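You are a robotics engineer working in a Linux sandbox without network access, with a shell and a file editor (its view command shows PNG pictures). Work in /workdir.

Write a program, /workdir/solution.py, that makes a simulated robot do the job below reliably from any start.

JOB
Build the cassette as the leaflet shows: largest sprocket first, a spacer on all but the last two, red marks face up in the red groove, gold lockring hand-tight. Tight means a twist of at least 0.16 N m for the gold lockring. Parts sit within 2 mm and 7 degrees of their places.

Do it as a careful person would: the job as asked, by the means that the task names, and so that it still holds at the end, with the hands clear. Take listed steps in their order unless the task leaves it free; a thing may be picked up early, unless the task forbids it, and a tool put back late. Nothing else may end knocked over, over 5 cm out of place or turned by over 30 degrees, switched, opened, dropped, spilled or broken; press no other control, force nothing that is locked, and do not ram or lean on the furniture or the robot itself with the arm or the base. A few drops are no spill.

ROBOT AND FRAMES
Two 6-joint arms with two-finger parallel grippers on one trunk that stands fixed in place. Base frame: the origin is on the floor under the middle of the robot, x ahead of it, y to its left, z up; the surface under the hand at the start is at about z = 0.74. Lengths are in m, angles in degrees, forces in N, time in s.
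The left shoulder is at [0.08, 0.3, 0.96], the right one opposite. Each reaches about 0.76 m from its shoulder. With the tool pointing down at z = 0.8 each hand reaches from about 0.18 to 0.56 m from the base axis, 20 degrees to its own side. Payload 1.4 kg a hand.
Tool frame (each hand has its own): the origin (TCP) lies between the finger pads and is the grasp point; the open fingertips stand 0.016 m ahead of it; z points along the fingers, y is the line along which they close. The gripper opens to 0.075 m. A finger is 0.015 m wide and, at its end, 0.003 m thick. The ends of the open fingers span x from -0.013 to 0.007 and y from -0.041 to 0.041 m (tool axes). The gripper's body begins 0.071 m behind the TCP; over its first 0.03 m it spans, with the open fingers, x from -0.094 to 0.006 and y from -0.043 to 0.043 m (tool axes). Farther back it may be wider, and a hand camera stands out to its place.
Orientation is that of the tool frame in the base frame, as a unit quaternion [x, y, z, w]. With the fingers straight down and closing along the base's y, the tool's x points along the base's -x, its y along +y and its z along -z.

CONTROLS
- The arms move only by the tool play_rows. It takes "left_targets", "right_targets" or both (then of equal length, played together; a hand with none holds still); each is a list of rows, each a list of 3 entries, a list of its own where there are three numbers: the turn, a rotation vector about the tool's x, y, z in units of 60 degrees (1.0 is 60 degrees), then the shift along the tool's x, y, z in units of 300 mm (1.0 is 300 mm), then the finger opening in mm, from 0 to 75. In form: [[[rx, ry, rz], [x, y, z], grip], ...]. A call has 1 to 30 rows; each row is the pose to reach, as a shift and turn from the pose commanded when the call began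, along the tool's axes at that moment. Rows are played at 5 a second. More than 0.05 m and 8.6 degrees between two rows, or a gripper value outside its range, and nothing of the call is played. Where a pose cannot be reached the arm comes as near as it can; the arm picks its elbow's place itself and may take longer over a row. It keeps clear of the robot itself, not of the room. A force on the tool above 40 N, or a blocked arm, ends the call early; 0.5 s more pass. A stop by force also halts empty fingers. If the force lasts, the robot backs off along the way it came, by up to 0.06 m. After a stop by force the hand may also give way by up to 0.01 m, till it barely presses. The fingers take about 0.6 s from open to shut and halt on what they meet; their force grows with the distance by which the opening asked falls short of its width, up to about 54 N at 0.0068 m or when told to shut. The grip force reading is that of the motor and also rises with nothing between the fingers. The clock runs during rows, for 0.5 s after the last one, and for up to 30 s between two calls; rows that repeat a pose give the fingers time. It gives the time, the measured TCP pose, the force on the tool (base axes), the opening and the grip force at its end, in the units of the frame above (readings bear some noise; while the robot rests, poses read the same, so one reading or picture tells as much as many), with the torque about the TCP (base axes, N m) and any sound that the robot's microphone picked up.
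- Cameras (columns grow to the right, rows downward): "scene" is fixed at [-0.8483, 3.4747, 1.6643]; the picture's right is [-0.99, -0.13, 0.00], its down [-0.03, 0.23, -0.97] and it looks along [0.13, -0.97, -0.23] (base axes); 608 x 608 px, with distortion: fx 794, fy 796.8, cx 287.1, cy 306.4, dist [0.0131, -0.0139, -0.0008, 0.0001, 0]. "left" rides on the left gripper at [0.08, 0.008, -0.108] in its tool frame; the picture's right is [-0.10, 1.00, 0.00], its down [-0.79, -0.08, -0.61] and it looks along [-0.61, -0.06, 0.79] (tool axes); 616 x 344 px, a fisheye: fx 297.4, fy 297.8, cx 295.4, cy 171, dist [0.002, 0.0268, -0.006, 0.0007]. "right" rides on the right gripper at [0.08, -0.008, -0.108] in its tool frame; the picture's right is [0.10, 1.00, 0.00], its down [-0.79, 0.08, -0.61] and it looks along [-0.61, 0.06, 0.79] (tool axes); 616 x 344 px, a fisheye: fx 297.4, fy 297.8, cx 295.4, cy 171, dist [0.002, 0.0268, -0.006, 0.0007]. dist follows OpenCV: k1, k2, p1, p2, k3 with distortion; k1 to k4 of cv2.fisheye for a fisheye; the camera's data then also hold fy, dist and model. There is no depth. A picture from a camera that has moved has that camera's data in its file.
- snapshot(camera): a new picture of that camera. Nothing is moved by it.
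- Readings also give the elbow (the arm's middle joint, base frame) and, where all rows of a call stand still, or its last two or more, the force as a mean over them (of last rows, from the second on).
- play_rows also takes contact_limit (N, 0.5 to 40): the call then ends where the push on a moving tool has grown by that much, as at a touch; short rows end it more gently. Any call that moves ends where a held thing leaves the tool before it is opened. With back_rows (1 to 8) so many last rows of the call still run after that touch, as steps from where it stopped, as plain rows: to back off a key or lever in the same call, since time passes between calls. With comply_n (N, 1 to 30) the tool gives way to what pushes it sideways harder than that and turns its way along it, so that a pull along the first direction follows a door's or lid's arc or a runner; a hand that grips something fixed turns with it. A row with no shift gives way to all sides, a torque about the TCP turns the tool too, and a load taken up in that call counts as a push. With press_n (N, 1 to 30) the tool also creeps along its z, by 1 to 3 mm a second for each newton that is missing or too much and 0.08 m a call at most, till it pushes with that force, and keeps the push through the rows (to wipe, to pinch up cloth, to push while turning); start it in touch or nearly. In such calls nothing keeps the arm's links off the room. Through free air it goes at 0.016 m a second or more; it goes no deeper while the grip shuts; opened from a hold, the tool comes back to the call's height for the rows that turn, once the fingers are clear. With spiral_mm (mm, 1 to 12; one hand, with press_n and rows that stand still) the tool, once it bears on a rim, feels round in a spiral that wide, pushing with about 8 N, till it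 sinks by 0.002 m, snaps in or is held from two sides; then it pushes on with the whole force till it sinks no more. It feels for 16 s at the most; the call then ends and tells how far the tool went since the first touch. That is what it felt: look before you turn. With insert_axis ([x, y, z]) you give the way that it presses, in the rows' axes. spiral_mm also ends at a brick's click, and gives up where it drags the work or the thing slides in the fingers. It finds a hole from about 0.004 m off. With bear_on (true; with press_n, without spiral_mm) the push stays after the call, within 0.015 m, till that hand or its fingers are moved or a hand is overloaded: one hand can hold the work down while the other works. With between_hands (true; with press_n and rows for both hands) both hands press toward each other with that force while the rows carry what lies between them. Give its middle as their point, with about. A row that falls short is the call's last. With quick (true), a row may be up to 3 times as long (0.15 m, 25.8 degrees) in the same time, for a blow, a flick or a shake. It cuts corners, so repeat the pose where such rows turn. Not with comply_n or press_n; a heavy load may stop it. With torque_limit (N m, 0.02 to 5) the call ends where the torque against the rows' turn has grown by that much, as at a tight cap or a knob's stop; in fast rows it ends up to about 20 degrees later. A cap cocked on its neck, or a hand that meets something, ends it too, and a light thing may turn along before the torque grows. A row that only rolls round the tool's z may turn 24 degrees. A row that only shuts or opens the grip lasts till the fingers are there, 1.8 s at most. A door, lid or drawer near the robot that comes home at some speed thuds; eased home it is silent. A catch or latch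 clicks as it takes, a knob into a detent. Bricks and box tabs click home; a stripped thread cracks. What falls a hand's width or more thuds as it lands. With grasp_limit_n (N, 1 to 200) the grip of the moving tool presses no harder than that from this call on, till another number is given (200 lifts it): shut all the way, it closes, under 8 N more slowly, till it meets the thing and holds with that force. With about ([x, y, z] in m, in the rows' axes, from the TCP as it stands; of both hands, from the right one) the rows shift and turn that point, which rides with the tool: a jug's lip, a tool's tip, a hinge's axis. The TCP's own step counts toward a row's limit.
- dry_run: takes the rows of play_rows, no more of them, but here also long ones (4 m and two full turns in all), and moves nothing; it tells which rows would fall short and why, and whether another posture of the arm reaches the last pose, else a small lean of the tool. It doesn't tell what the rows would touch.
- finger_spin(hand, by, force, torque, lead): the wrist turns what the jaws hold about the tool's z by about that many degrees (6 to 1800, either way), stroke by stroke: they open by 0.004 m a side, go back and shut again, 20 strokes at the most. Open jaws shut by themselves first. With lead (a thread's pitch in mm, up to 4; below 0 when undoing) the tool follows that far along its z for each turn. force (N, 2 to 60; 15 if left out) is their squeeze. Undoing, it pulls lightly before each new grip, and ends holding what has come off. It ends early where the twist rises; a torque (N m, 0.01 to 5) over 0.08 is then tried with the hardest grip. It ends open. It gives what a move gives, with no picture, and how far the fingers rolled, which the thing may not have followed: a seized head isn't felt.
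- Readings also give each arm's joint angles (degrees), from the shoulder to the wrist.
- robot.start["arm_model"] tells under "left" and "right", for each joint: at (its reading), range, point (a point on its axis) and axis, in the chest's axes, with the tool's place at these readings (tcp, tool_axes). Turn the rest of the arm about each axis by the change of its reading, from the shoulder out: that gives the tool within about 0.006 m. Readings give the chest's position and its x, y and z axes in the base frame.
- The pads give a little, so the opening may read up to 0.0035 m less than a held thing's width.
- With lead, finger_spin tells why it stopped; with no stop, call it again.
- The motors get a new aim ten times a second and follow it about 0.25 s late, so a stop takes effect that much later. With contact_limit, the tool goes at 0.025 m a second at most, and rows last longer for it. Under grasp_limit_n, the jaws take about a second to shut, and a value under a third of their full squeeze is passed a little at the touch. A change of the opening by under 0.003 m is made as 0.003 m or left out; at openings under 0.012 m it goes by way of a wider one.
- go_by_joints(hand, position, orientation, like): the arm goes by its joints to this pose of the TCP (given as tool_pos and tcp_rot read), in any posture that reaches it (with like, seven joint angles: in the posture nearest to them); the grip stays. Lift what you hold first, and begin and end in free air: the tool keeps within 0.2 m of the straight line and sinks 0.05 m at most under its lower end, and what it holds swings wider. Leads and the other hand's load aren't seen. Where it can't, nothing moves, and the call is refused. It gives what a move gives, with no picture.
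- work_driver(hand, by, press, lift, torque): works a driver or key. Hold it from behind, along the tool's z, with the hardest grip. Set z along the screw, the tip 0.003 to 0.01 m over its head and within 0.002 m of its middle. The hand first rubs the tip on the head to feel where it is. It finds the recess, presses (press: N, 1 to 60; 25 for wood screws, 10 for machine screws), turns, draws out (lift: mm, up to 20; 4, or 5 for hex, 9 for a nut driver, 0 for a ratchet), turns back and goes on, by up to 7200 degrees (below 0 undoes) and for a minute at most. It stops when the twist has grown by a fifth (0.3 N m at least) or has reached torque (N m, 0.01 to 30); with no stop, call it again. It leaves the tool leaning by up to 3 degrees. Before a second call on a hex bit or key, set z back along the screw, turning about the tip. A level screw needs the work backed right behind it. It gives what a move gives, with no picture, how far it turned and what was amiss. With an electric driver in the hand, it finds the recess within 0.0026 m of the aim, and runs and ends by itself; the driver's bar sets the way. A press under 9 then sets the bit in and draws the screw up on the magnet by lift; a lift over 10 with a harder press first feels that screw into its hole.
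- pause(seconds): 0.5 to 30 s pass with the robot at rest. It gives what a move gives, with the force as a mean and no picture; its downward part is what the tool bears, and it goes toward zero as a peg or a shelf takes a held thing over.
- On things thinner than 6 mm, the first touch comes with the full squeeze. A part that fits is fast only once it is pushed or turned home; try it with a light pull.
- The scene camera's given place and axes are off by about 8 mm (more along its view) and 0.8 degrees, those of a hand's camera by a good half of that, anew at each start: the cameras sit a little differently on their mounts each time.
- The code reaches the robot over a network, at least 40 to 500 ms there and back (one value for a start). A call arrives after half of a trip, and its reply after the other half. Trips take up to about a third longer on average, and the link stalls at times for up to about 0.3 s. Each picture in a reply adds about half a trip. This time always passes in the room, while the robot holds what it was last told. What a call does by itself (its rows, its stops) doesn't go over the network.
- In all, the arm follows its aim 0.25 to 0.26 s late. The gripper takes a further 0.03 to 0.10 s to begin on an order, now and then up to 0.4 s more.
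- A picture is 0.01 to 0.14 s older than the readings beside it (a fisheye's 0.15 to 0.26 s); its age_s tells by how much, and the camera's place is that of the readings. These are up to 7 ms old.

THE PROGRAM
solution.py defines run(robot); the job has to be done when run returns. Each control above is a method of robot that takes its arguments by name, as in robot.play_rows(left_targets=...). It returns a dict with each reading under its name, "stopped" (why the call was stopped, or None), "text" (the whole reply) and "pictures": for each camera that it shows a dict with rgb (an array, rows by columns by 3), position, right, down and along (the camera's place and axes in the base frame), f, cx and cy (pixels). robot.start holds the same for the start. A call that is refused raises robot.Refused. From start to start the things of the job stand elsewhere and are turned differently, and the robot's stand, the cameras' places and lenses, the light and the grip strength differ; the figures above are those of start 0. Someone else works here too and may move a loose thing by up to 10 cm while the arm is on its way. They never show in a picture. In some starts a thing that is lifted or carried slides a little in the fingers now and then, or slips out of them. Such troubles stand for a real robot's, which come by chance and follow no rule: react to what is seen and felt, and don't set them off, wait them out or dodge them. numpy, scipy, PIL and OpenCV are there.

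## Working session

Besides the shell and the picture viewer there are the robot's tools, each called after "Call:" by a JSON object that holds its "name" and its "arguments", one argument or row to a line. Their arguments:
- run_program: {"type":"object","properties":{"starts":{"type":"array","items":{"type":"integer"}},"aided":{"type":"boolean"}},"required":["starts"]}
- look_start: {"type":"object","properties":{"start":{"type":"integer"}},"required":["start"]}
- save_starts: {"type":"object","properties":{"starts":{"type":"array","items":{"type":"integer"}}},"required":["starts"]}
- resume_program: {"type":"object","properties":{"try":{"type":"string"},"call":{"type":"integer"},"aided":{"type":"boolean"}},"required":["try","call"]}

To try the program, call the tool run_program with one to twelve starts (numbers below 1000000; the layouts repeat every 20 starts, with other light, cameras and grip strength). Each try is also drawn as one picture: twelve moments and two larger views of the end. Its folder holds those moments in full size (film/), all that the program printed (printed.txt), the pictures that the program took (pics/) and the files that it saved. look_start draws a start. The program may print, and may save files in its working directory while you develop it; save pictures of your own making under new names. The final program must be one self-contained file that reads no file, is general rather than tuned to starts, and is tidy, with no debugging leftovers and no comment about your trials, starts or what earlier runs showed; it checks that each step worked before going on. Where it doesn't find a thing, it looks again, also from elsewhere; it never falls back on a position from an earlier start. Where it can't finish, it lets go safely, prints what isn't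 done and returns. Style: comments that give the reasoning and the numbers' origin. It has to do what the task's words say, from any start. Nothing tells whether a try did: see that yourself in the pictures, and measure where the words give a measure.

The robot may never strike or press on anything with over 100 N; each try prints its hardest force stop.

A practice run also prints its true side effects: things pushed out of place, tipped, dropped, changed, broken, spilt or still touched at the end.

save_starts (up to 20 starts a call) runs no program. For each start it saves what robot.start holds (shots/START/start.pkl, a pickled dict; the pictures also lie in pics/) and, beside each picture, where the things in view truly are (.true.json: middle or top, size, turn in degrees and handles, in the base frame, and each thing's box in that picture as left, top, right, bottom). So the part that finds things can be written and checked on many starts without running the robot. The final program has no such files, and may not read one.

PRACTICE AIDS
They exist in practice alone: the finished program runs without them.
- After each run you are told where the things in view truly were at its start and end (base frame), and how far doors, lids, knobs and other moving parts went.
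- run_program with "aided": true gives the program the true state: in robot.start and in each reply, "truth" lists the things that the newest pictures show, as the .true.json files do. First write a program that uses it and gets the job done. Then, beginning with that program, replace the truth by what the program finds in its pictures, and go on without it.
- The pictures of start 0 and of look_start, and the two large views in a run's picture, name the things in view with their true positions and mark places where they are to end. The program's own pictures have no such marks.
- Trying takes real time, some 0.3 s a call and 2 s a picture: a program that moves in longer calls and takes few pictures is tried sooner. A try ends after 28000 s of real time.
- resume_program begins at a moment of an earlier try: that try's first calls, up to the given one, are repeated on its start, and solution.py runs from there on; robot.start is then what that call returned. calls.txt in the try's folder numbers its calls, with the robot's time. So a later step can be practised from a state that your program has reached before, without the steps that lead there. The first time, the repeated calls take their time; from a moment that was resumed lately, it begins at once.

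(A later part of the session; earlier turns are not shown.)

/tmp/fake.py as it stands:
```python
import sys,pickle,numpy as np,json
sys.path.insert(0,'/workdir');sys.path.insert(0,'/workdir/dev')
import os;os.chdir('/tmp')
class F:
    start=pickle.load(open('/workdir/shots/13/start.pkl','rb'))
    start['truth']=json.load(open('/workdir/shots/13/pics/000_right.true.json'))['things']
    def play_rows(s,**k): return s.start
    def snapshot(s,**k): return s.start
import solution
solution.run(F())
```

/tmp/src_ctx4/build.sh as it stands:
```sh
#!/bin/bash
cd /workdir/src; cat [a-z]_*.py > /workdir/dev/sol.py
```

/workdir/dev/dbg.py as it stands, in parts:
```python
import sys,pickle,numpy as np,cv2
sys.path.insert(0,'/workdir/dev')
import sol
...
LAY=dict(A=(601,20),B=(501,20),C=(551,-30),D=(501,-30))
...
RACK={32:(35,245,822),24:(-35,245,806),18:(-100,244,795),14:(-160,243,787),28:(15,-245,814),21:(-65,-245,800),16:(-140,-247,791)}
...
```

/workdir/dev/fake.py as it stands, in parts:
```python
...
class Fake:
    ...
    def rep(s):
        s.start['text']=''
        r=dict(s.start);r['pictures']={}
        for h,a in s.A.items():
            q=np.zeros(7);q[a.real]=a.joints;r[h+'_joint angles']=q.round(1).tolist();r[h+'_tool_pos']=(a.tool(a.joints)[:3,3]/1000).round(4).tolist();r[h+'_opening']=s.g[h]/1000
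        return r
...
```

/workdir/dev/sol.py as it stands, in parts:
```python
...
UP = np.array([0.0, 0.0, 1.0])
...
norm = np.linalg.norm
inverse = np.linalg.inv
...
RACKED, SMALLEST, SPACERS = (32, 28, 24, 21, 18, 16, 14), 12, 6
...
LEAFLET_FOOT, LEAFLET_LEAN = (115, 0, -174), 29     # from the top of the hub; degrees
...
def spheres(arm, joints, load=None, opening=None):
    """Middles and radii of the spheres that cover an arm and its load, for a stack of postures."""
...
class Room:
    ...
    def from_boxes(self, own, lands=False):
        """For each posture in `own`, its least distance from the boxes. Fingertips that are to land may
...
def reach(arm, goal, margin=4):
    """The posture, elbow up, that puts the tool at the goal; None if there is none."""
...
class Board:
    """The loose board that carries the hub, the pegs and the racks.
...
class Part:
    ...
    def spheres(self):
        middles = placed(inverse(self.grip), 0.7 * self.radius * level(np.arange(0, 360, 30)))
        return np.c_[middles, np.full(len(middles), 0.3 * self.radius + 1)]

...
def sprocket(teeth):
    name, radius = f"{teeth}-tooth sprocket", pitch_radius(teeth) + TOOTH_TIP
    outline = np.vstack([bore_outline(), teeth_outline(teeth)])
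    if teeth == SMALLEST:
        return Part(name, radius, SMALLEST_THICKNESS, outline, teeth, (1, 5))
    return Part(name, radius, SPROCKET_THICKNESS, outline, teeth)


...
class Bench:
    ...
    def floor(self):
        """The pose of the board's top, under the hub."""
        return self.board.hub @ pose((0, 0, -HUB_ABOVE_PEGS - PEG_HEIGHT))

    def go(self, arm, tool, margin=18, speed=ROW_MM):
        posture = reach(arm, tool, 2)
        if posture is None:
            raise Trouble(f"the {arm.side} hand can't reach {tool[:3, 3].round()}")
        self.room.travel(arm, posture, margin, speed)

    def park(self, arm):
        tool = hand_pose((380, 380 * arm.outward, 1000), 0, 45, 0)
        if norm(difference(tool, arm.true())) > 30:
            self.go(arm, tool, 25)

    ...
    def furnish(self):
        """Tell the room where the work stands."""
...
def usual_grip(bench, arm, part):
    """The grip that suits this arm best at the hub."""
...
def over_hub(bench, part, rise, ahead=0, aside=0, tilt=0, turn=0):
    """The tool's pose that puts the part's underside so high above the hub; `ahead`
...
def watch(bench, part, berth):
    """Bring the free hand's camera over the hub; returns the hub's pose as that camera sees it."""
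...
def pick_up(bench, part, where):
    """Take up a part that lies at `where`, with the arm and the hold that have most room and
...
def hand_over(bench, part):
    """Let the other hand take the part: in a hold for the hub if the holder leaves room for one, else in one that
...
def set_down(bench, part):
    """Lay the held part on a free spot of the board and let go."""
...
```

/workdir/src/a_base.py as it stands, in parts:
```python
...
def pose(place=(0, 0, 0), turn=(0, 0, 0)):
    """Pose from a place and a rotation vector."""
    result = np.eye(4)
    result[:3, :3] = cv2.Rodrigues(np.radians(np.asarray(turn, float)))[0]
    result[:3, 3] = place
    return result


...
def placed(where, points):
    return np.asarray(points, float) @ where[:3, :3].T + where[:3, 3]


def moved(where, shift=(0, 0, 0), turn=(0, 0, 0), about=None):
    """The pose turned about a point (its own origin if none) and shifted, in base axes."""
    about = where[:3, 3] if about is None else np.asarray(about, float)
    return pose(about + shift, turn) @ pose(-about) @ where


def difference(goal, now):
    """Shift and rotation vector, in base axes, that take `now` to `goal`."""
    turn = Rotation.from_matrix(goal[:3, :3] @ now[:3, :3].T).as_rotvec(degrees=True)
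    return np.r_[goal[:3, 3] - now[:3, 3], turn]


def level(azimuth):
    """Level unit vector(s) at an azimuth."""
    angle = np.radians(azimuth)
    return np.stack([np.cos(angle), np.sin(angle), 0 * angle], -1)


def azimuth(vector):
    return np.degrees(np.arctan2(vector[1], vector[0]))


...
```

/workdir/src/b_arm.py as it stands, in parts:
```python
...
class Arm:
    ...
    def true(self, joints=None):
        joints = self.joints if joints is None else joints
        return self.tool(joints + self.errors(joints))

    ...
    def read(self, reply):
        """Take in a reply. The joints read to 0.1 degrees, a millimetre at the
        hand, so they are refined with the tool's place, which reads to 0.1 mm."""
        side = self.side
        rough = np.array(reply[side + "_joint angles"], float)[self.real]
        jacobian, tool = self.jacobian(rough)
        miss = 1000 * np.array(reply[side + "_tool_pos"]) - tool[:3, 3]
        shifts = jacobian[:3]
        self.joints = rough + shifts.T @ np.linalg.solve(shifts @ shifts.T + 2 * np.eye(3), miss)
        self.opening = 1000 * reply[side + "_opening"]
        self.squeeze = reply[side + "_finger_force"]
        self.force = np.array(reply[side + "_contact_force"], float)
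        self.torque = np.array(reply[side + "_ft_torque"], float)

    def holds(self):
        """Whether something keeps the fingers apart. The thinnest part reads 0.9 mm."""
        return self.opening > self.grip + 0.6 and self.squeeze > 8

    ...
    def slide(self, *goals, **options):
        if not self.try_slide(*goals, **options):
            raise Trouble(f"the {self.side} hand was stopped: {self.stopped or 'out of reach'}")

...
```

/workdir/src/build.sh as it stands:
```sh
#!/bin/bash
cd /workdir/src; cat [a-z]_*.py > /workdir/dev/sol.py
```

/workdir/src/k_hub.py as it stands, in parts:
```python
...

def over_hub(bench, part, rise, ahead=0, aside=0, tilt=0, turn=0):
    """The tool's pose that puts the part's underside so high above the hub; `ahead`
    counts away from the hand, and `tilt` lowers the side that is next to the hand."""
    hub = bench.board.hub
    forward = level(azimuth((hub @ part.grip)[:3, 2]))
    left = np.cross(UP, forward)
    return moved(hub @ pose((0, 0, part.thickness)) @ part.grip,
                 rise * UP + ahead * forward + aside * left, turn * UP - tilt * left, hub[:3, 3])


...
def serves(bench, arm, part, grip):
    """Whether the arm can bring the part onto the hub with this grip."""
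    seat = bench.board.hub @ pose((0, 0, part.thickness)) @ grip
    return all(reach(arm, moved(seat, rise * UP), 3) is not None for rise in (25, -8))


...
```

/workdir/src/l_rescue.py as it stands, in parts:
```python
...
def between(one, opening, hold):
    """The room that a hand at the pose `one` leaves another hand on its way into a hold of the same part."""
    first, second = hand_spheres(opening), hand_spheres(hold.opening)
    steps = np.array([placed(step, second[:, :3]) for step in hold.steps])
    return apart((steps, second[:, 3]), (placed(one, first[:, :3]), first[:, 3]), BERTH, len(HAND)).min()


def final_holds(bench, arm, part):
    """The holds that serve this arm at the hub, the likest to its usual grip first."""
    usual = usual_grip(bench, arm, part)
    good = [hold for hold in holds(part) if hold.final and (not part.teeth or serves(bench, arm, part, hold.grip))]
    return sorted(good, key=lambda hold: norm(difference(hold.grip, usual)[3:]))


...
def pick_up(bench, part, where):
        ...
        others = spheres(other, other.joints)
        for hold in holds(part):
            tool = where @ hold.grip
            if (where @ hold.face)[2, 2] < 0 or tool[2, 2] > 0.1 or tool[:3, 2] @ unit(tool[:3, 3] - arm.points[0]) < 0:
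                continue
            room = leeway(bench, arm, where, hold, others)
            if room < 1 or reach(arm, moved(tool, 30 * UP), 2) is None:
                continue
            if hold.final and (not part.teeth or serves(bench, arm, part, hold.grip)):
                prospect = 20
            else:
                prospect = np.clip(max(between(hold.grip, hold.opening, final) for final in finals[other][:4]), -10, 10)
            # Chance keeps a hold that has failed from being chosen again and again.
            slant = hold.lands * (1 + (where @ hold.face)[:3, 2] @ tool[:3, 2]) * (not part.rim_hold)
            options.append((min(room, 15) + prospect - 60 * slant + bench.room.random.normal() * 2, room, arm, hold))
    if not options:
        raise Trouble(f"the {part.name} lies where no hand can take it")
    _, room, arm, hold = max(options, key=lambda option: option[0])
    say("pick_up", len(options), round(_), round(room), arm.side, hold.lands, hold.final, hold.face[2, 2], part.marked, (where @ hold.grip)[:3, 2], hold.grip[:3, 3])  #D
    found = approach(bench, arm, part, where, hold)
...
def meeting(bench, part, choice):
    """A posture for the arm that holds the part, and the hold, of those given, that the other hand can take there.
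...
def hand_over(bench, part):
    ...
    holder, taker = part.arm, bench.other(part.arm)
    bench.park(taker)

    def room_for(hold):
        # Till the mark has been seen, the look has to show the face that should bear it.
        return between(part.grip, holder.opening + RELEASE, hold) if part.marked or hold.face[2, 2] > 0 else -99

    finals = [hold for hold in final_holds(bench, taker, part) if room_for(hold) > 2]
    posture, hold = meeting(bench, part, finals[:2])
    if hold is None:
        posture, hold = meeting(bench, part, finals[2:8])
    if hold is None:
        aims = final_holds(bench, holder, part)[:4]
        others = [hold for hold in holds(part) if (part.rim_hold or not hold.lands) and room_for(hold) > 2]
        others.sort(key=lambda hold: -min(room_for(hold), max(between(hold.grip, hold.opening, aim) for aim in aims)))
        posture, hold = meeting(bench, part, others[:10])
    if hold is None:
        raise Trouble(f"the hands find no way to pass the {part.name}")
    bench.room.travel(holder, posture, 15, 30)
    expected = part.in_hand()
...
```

```bash
cd /workdir; cat > dev/fake5.py <<'E'
"""offline geometry test of pick_up / hand_over: fake5.py LAYOUT seed count [teeth list]"""
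import sys,os,time;sys.path[:0]=['/workdir','/workdir/dev']
from fake import *;import sol
from dbg import LAY,RACK
np.set_printoptions(suppress=True,linewidth=220,precision=2)
L=sys.argv[1];H=np.r_[LAY[L],0.];H[0]=502;rng=np.random.default_rng(int(sys.argv[2]));V=os.environ.get('V')
def init(s,A=None,P=None):
    s.hub=pose(H+(0,0,919));s.marks={t:np.array([x,y,z+20.7-919]) for t,(x,y,z) in RACK.items()};s.lockring=np.array([-145,-42,768-919.]);s.triangle=np.array([-40,0,-151.])
    s.pegs=[np.array([x,y,-153.5]) for x,y in[(x,y) for x in(-155,-80,-5) for y in(122,-122)]+[(-145,42)]]
sol.Board.__init__=init;sol.Board.see_hub=lambda s,p:s.hub
sol.sighted=lambda b,p,part,f,*a:(1.,f);sol.with_mark=lambda p,part,f:None
ap=sol.approach
def ap2(b,a,part,w,h):
    a.grip=h.opening;b.go(a,w@h.steps[0],12);Wd[a.side]=h.width
    if h.face[2,2]>0:part.marked=True
    return w
sol.approach=ap2
if V:sol.say=print
Wd=dict(left=0,right=0)
for it in range(int(sys.argv[3])):
    F=Fake(13);rep=F.rep
    def rep2(F=F,rep=rep):
        r=rep()
        for h in F.g:r[h+'_opening']=max(F.g[h],Wd[h])/1000;r[h+'_finger_force']=30*(Wd[h]>F.g[h])
        return r
    F.rep=rep2;Wd.update(left=0,right=0)
    b=sol.Bench(F);b.board=sol.Board();b.leaflet=b.board.hub@pose(LEAFLET_FOOT,(0,29,0))
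    t=int(rng.choice(eval(sys.argv[4]) if len(sys.argv)>4 else RACKED+(12,)));part=sprocket(t) if t>1 else (spacer,lockring)[t]()
    b.racked={n for n in RACKED if n<t};b.top=-35+4.8*len([n for n in RACKED if n>t]);b.furnish()
    for a in b.arms.values():a.slide(moved(a.true(),(-40,0,90)),speed=30);b.park(a)
    for _ in range(1000):
        tilt=rng.choice([0,0,0,8,15,25,45]) if t>12 else 0;down=rng.random()<.5 and t!=0
        w=b.floor()@pose(np.r_[rng.uniform((-170,-290),(70,290)),1.8+part.radius*np.sin(np.radians(tilt))],tilt*level(rng.uniform(0,360)))@pose(turn=rng.uniform(0,360)*UP)
        if t==1:w=moved(w,3*UP if down else 10*UP)
        if t==12:w=moved(w,3*UP)
        pts=placed(w,np.vstack([r*level(np.arange(0,360,10)) for r in np.arange(0,part.radius+4,4)]));bx=b.room.boxes.pop('board');g=b.room.from_boxes((pts,np.zeros(len(pts))));b.room.boxes['board']=bx
        if g>.01:break
    if down:w=w@part.flip;part.marked=not part.teeth
    t0=time.time();log=[]
    try:
        pick_up(b,part,w);log.append(f'{part.arm.side[0]} {time.time()-t0:.0f}s')
        for _ in range(4):
            if not part.ready:hand_over(b,part);log.append(f'{part.arm.side[0]} {time.time()-t0:.0f}s')
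        if part.ready:
            watch(b,part,28);b.go(part.arm,over_hub(b,part,25),12);log.append(f'ok {azimuth(part.grip[:3,2]):.0f} {norm(difference(part.grip,usual_grip(b,part.arm,part))[3:]):.0f}')
        if it%4==0:set_down(b,part);log.append('down')
    except Trouble as e:log.append('TROUBLE '+str(e))
    print(t,'tilt',tilt,'down' if down else 'up',placed(inverse(b.board.hub),w[:3,3])[:2].round(),log,flush=True)
E
(timeout 280 python dev/fake5.py D 0 12 > /tmp/o1.txt 2>&1 &); timeout 280 python dev/fake5.py B 1 12 2>&1 | tail -20; sleep 5; cat /tmp/o1.txt
```

```text
21 tilt 25 down [  19. -115.] ['TROUBLE the 21-tooth sprocket lies where no hand can take it']
21 tilt 45 up [ -12. -148.] ['r 2s', 'l 4s', 'ok 15 15']
14 tilt 45 down [  27. -195.] ['r 2s', 'l 3s', 'ok -75 75']
14 tilt 0 up [-18. 180.] ['l 3s', 'r 5s', 'ok 0 0']
21 tilt 15 down [ 67. 150.] ['l 2s', 'r 5s', 'ok -15 15', 'down']
16 tilt 25 up [ -64. -169.] ['r 3s', 'l 6s', 'ok 15 15']
24 tilt 45 down [  10. -251.] ['TROUBLE the 24-tooth sprocket lies where no hand can take it']
12 tilt 0 up [ -30. -252.] ['r 1s', 'l 2s', 'r 3s', 'ok 60 30']
12 tilt 0 up [ -97. -189.] ['r 1s', 'l 2s', 'r 2s', 'ok 0 30', 'down']
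28 tilt 45 up [  59. -241.] ['r 1s', 'l 2s', 'ok 0 0']
24 tilt 25 down [  9. 120.] ['TROUBLE the 24-tooth sprocket lies where no hand can take it']
32 tilt 25 up [-161.  -42.] ['l 2s', 'r 3s', 'ok 90 180']
14 tilt 15 up [-96.  -8.] ['l 2s', 'r 3s', "TROUBLE the right hand can't reach [502. -68. 916.]"]
18 tilt 45 down [  39. -257.] ['r 2s', 'l 3s', 'ok -30 30']
14 tilt 0 up [  62. -281.] ['r 3s', 'l 6s', 'ok -90 180']
14 tilt 0 up [  52. -136.] ['r 3s', 'l 6s', 'ok -90 180']
28 tilt 25 up [ -56. -141.] ['r 2s', 'l 4s', 'ok 0 0', 'down']
14 tilt 0 down [  64. -228.] ['r 3s', 'l 4s', 'ok -15 15']
18 tilt 45 up [-106. -286.] ['TROUBLE the 18-tooth sprocket lies where no hand can take it']
28 tilt 25 up [  33. -103.] ['r 1s', 'l 4s', 'ok -60 180']
18 tilt 15 up [  45. -159.] ['r 2s', 'l 4s', 'ok 15 180', 'down']
24 tilt 25 up [56. 75.] ['TROUBLE the 24-tooth sprocket lies where no hand can take it']
18 tilt 25 up [-88.  90.] ['r 2s', 'l 4s', 'ok -45 180']
```

```bash
cd /workdir; python - <<'E'
def sub(f,a,b):
    s=open(f).read();assert s.count(a)>=1,(f,a);open(f,'w').write(s.replace(a,b,1))
f='src/k_hub.py'
sub(f,'tilt=0, turn=0):\n    """The tool','tilt=0, turn=0, grip=None):\n    """The tool')
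sub(f,'''    hub = bench.board.hub
    forward = level(azimuth((hub @ part.grip)[:3, 2]))''','''    hub, grip = bench.board.hub, part.grip if grip is None else grip
    forward = level(azimuth((hub @ grip)[:3, 2]))''')
sub(f,'pose((0, 0, part.thickness)) @ part.grip,\n','pose((0, 0, part.thickness)) @ grip,\n')
sub(f,'''    seat = bench.board.hub @ pose((0, 0, part.thickness)) @ grip
    return all(reach(arm, moved(seat, rise * UP), 3) is not None for rise in (25, -8))''','''    return all(reach(arm, over_hub(bench, part, *step, grip=grip), 3) is not None for step in ((25,), (-8,), (-8, 0, 0, 6)))''')
f='src/l_rescue.py'
sub(f,'''np.clip(max(between(hold.grip, hold.opening, final) for final in finals[other][:4]), -10, 10)''','''max((min(between(hold.grip, hold.opening, final), 10) - 3 * rank
                                for rank, final in enumerate(finals[other][:4])), default=0)''')
sub(f,'''    good = [hold for hold in holds(part) if hold.final and (not part.teeth or serves(bench, arm, part, hold.grip))]
''','''    good = [hold for hold in holds(part) if hold.final and (
        not part.teeth or abs(azimuth(hold.grip[:3, 2])) < 65 and serves(bench, arm, part, hold.grip))]
''')
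sub(f,'''    posture, hold = meeting(bench, part, finals[:2])
    if hold is None:
        posture, hold = meeting(bench, part, finals[2:8])
''','''    posture, hold = meeting(bench, part, finals[:1])
    if hold is None:
        posture, hold = meeting(bench, part, finals[1:6])
''')
sub(f,'''            if hold.final and (not part.teeth or serves(bench, arm, part, hold.grip)):
''','''            if any(np.allclose(hold.grip, final.grip) for final in finals[arm]):
''')
E
src/build.sh; python - <<'E'
s=open('/workdir/dev/fake5.py').read()
s=s.replace("    except Trouble as e:log.append('TROUBLE '+str(e))\n","""    except Trouble as e:
        log.append('TROUBLE '+str(e))
        if 'no hand' in str(e):
            print('  normal',w[:3,2]*np.sign(w[2,2]));R=[]
            for a in b.arms.values():
                for h in holds(part):
                    if (w@h.face)[2,2]<0:continue
                    Q=[reach(a,w@st,2.5) for st in h.steps]
                    if Q[-1] is None:continue
                    o=[]
                    for q in Q:
                        if q is None:o.append('X');continue
                        own=spheres(a,q,None,h.opening);BX=b.room.boxes;G={}
                        for k in BX:b.room.boxes={k:BX[k]};G[k]=b.room.from_boxes(own,h.lands)
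                        b.room.boxes=BX;k=min(G,key=G.get);o.append((k,round(G[k])))
                    R.append((o[-1][1],a.side[0],h.lands,o))
            for x in sorted(R,key=lambda x:-x[0])[:3]:print('  ',len(R),x)
""")
open('/workdir/dev/fake5.py','w').write(s)
E
(timeout 280 python dev/fake5.py D 0 12 > /tmp/o1.txt 2>&1 &); timeout 280 python dev/fake5.py B 1 12 2>&1 | tail -40; sleep 8; cat /tmp/o1.txt
```

```text
  normal [0.12 0.4  0.91]
   36 (4, 'r', False, [(('stack', 0), 14), 'X', 'X', (('rack', 28), 4)])
   36 (-1, 'r', False, [(('stack', 45), 9), (16, 43), (16, -1), (('peg', 5), -1)])
   36 (-4, 'r', False, [(('stack', 45), 13), (('rack', 28), 47), (('rack', 28), 6), (('rack', 28), -4)])
21 tilt 25 down [  19. -115.] ['TROUBLE the 21-tooth sprocket lies where no hand can take it']
Traceback (most recent call last):
  File "/workdir/dev/fake5.py", line 43, in <module>
    if not part.ready:hand_over(b,part);log.append(f'{part.arm.side[0]} {time.time()-t0:.0f}s')
                      ~~~~~~~~~^^^^^^^^
  File "/workdir/dev/sol.py", line 2172, in hand_over
    others.sort(key=lambda hold: -min(room_for(hold), max(between(hold.grip, hold.opening, aim) for aim in aims)))
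    ~~~~~~~~~~~^^^^^^^^^^^^^^^^^^^^^^^^^^^^^^^^^^^^^^^^^^^^^^^^^^^^^^^^^^^^^^^^^^^^^^^^^^^^^^^^^^^^^^^^^^^^^^^^^^^
  File "/workdir/dev/sol.py", line 2172, in <lambda>
    others.sort(key=lambda hold: -min(room_for(hold), max(between(hold.grip, hold.opening, aim) for aim in aims)))
                                                      ~~~^^^^^^^^^^^^^^^^^^^^^^^^^^^^^^^^^^^^^^^^^^^^^^^^^^^^^^^
ValueError: max() iterable argument is empty
14 tilt 15 up [-96.  -8.] ['l 1s', 'TROUBLE the hands find no way to pass the 14-tooth sprocket']
Traceback (most recent call last):
  File "/workdir/dev/fake5.py", line 43, in <module>
    if not part.ready:hand_over(b,part);log.append(f'{part.arm.side[0]} {time.time()-t0:.0f}s')
                      ~~~~~~~~~^^^^^^^^
  File "/workdir/dev/sol.py", line 2172, in hand_over
    others.sort(key=lambda hold: -min(room_for(hold), max(between(hold.grip, hold.opening, aim) for aim in aims)))
    ~~~~~~~~~~~^^^^^^^^^^^^^^^^^^^^^^^^^^^^^^^^^^^^^^^^^^^^^^^^^^^^^^^^^^^^^^^^^^^^^^^^^^^^^^^^^^^^^^^^^^^^^^^^^^^
  File "/workdir/dev/sol.py", line 2172, in <lambda>
    others.sort(key=lambda hold: -min(room_for(hold), max(between(hold.grip, hold.opening, aim) for aim in aims)))
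                                                      ~~~^^^^^^^^^^^^^^^^^^^^^^^^^^^^^^^^^^^^^^^^^^^^^^^^^^^^^^^
ValueError: max() iterable argument is empty
```

```bash
cd /workdir && ls src dev && wc -l src/*.py
```

```text
dev:
__pycache__
cal1.py
dbg.py
design.py
fake.py
fake2.py
fake3.py
fake4.py
fake5.py
fing.py
fit0.py
fits.py
held.py
hook.py
kin.py
lay.py
lg.sh
lib0.py
loc0.py
loc1.py
map0.py
map1.py
map2.py
montage.py
near.py
old9
probe2.py
rec.py
replay.py
see.py
sol.py
sol_batch.py
sol_drops.py
stiff.py
t_common.py
vis.py

src:
a_base.py
a_const.py
a_dev.py
b_arm.py
build.sh
c_pic.py
d_fit.py
e_shapes.py
f_room.py
g_survey.py
h_parts.py
i_bench.py
j_picks.py
k_hub.py
l_rescue.py
m_main.py
    73 src/a_base.py
    26 src/a_const.py
    12 src/a_dev.py
   243 src/b_arm.py
   122 src/c_pic.py
   182 src/d_fit.py
    60 src/e_shapes.py
   188 src/f_room.py
   255 src/g_survey.py
   139 src/h_parts.py
   197 src/i_bench.py
   175 src/j_picks.py
   261 src/k_hub.py
   279 src/l_rescue.py
   172 src/m_main.py
  2384 total
```

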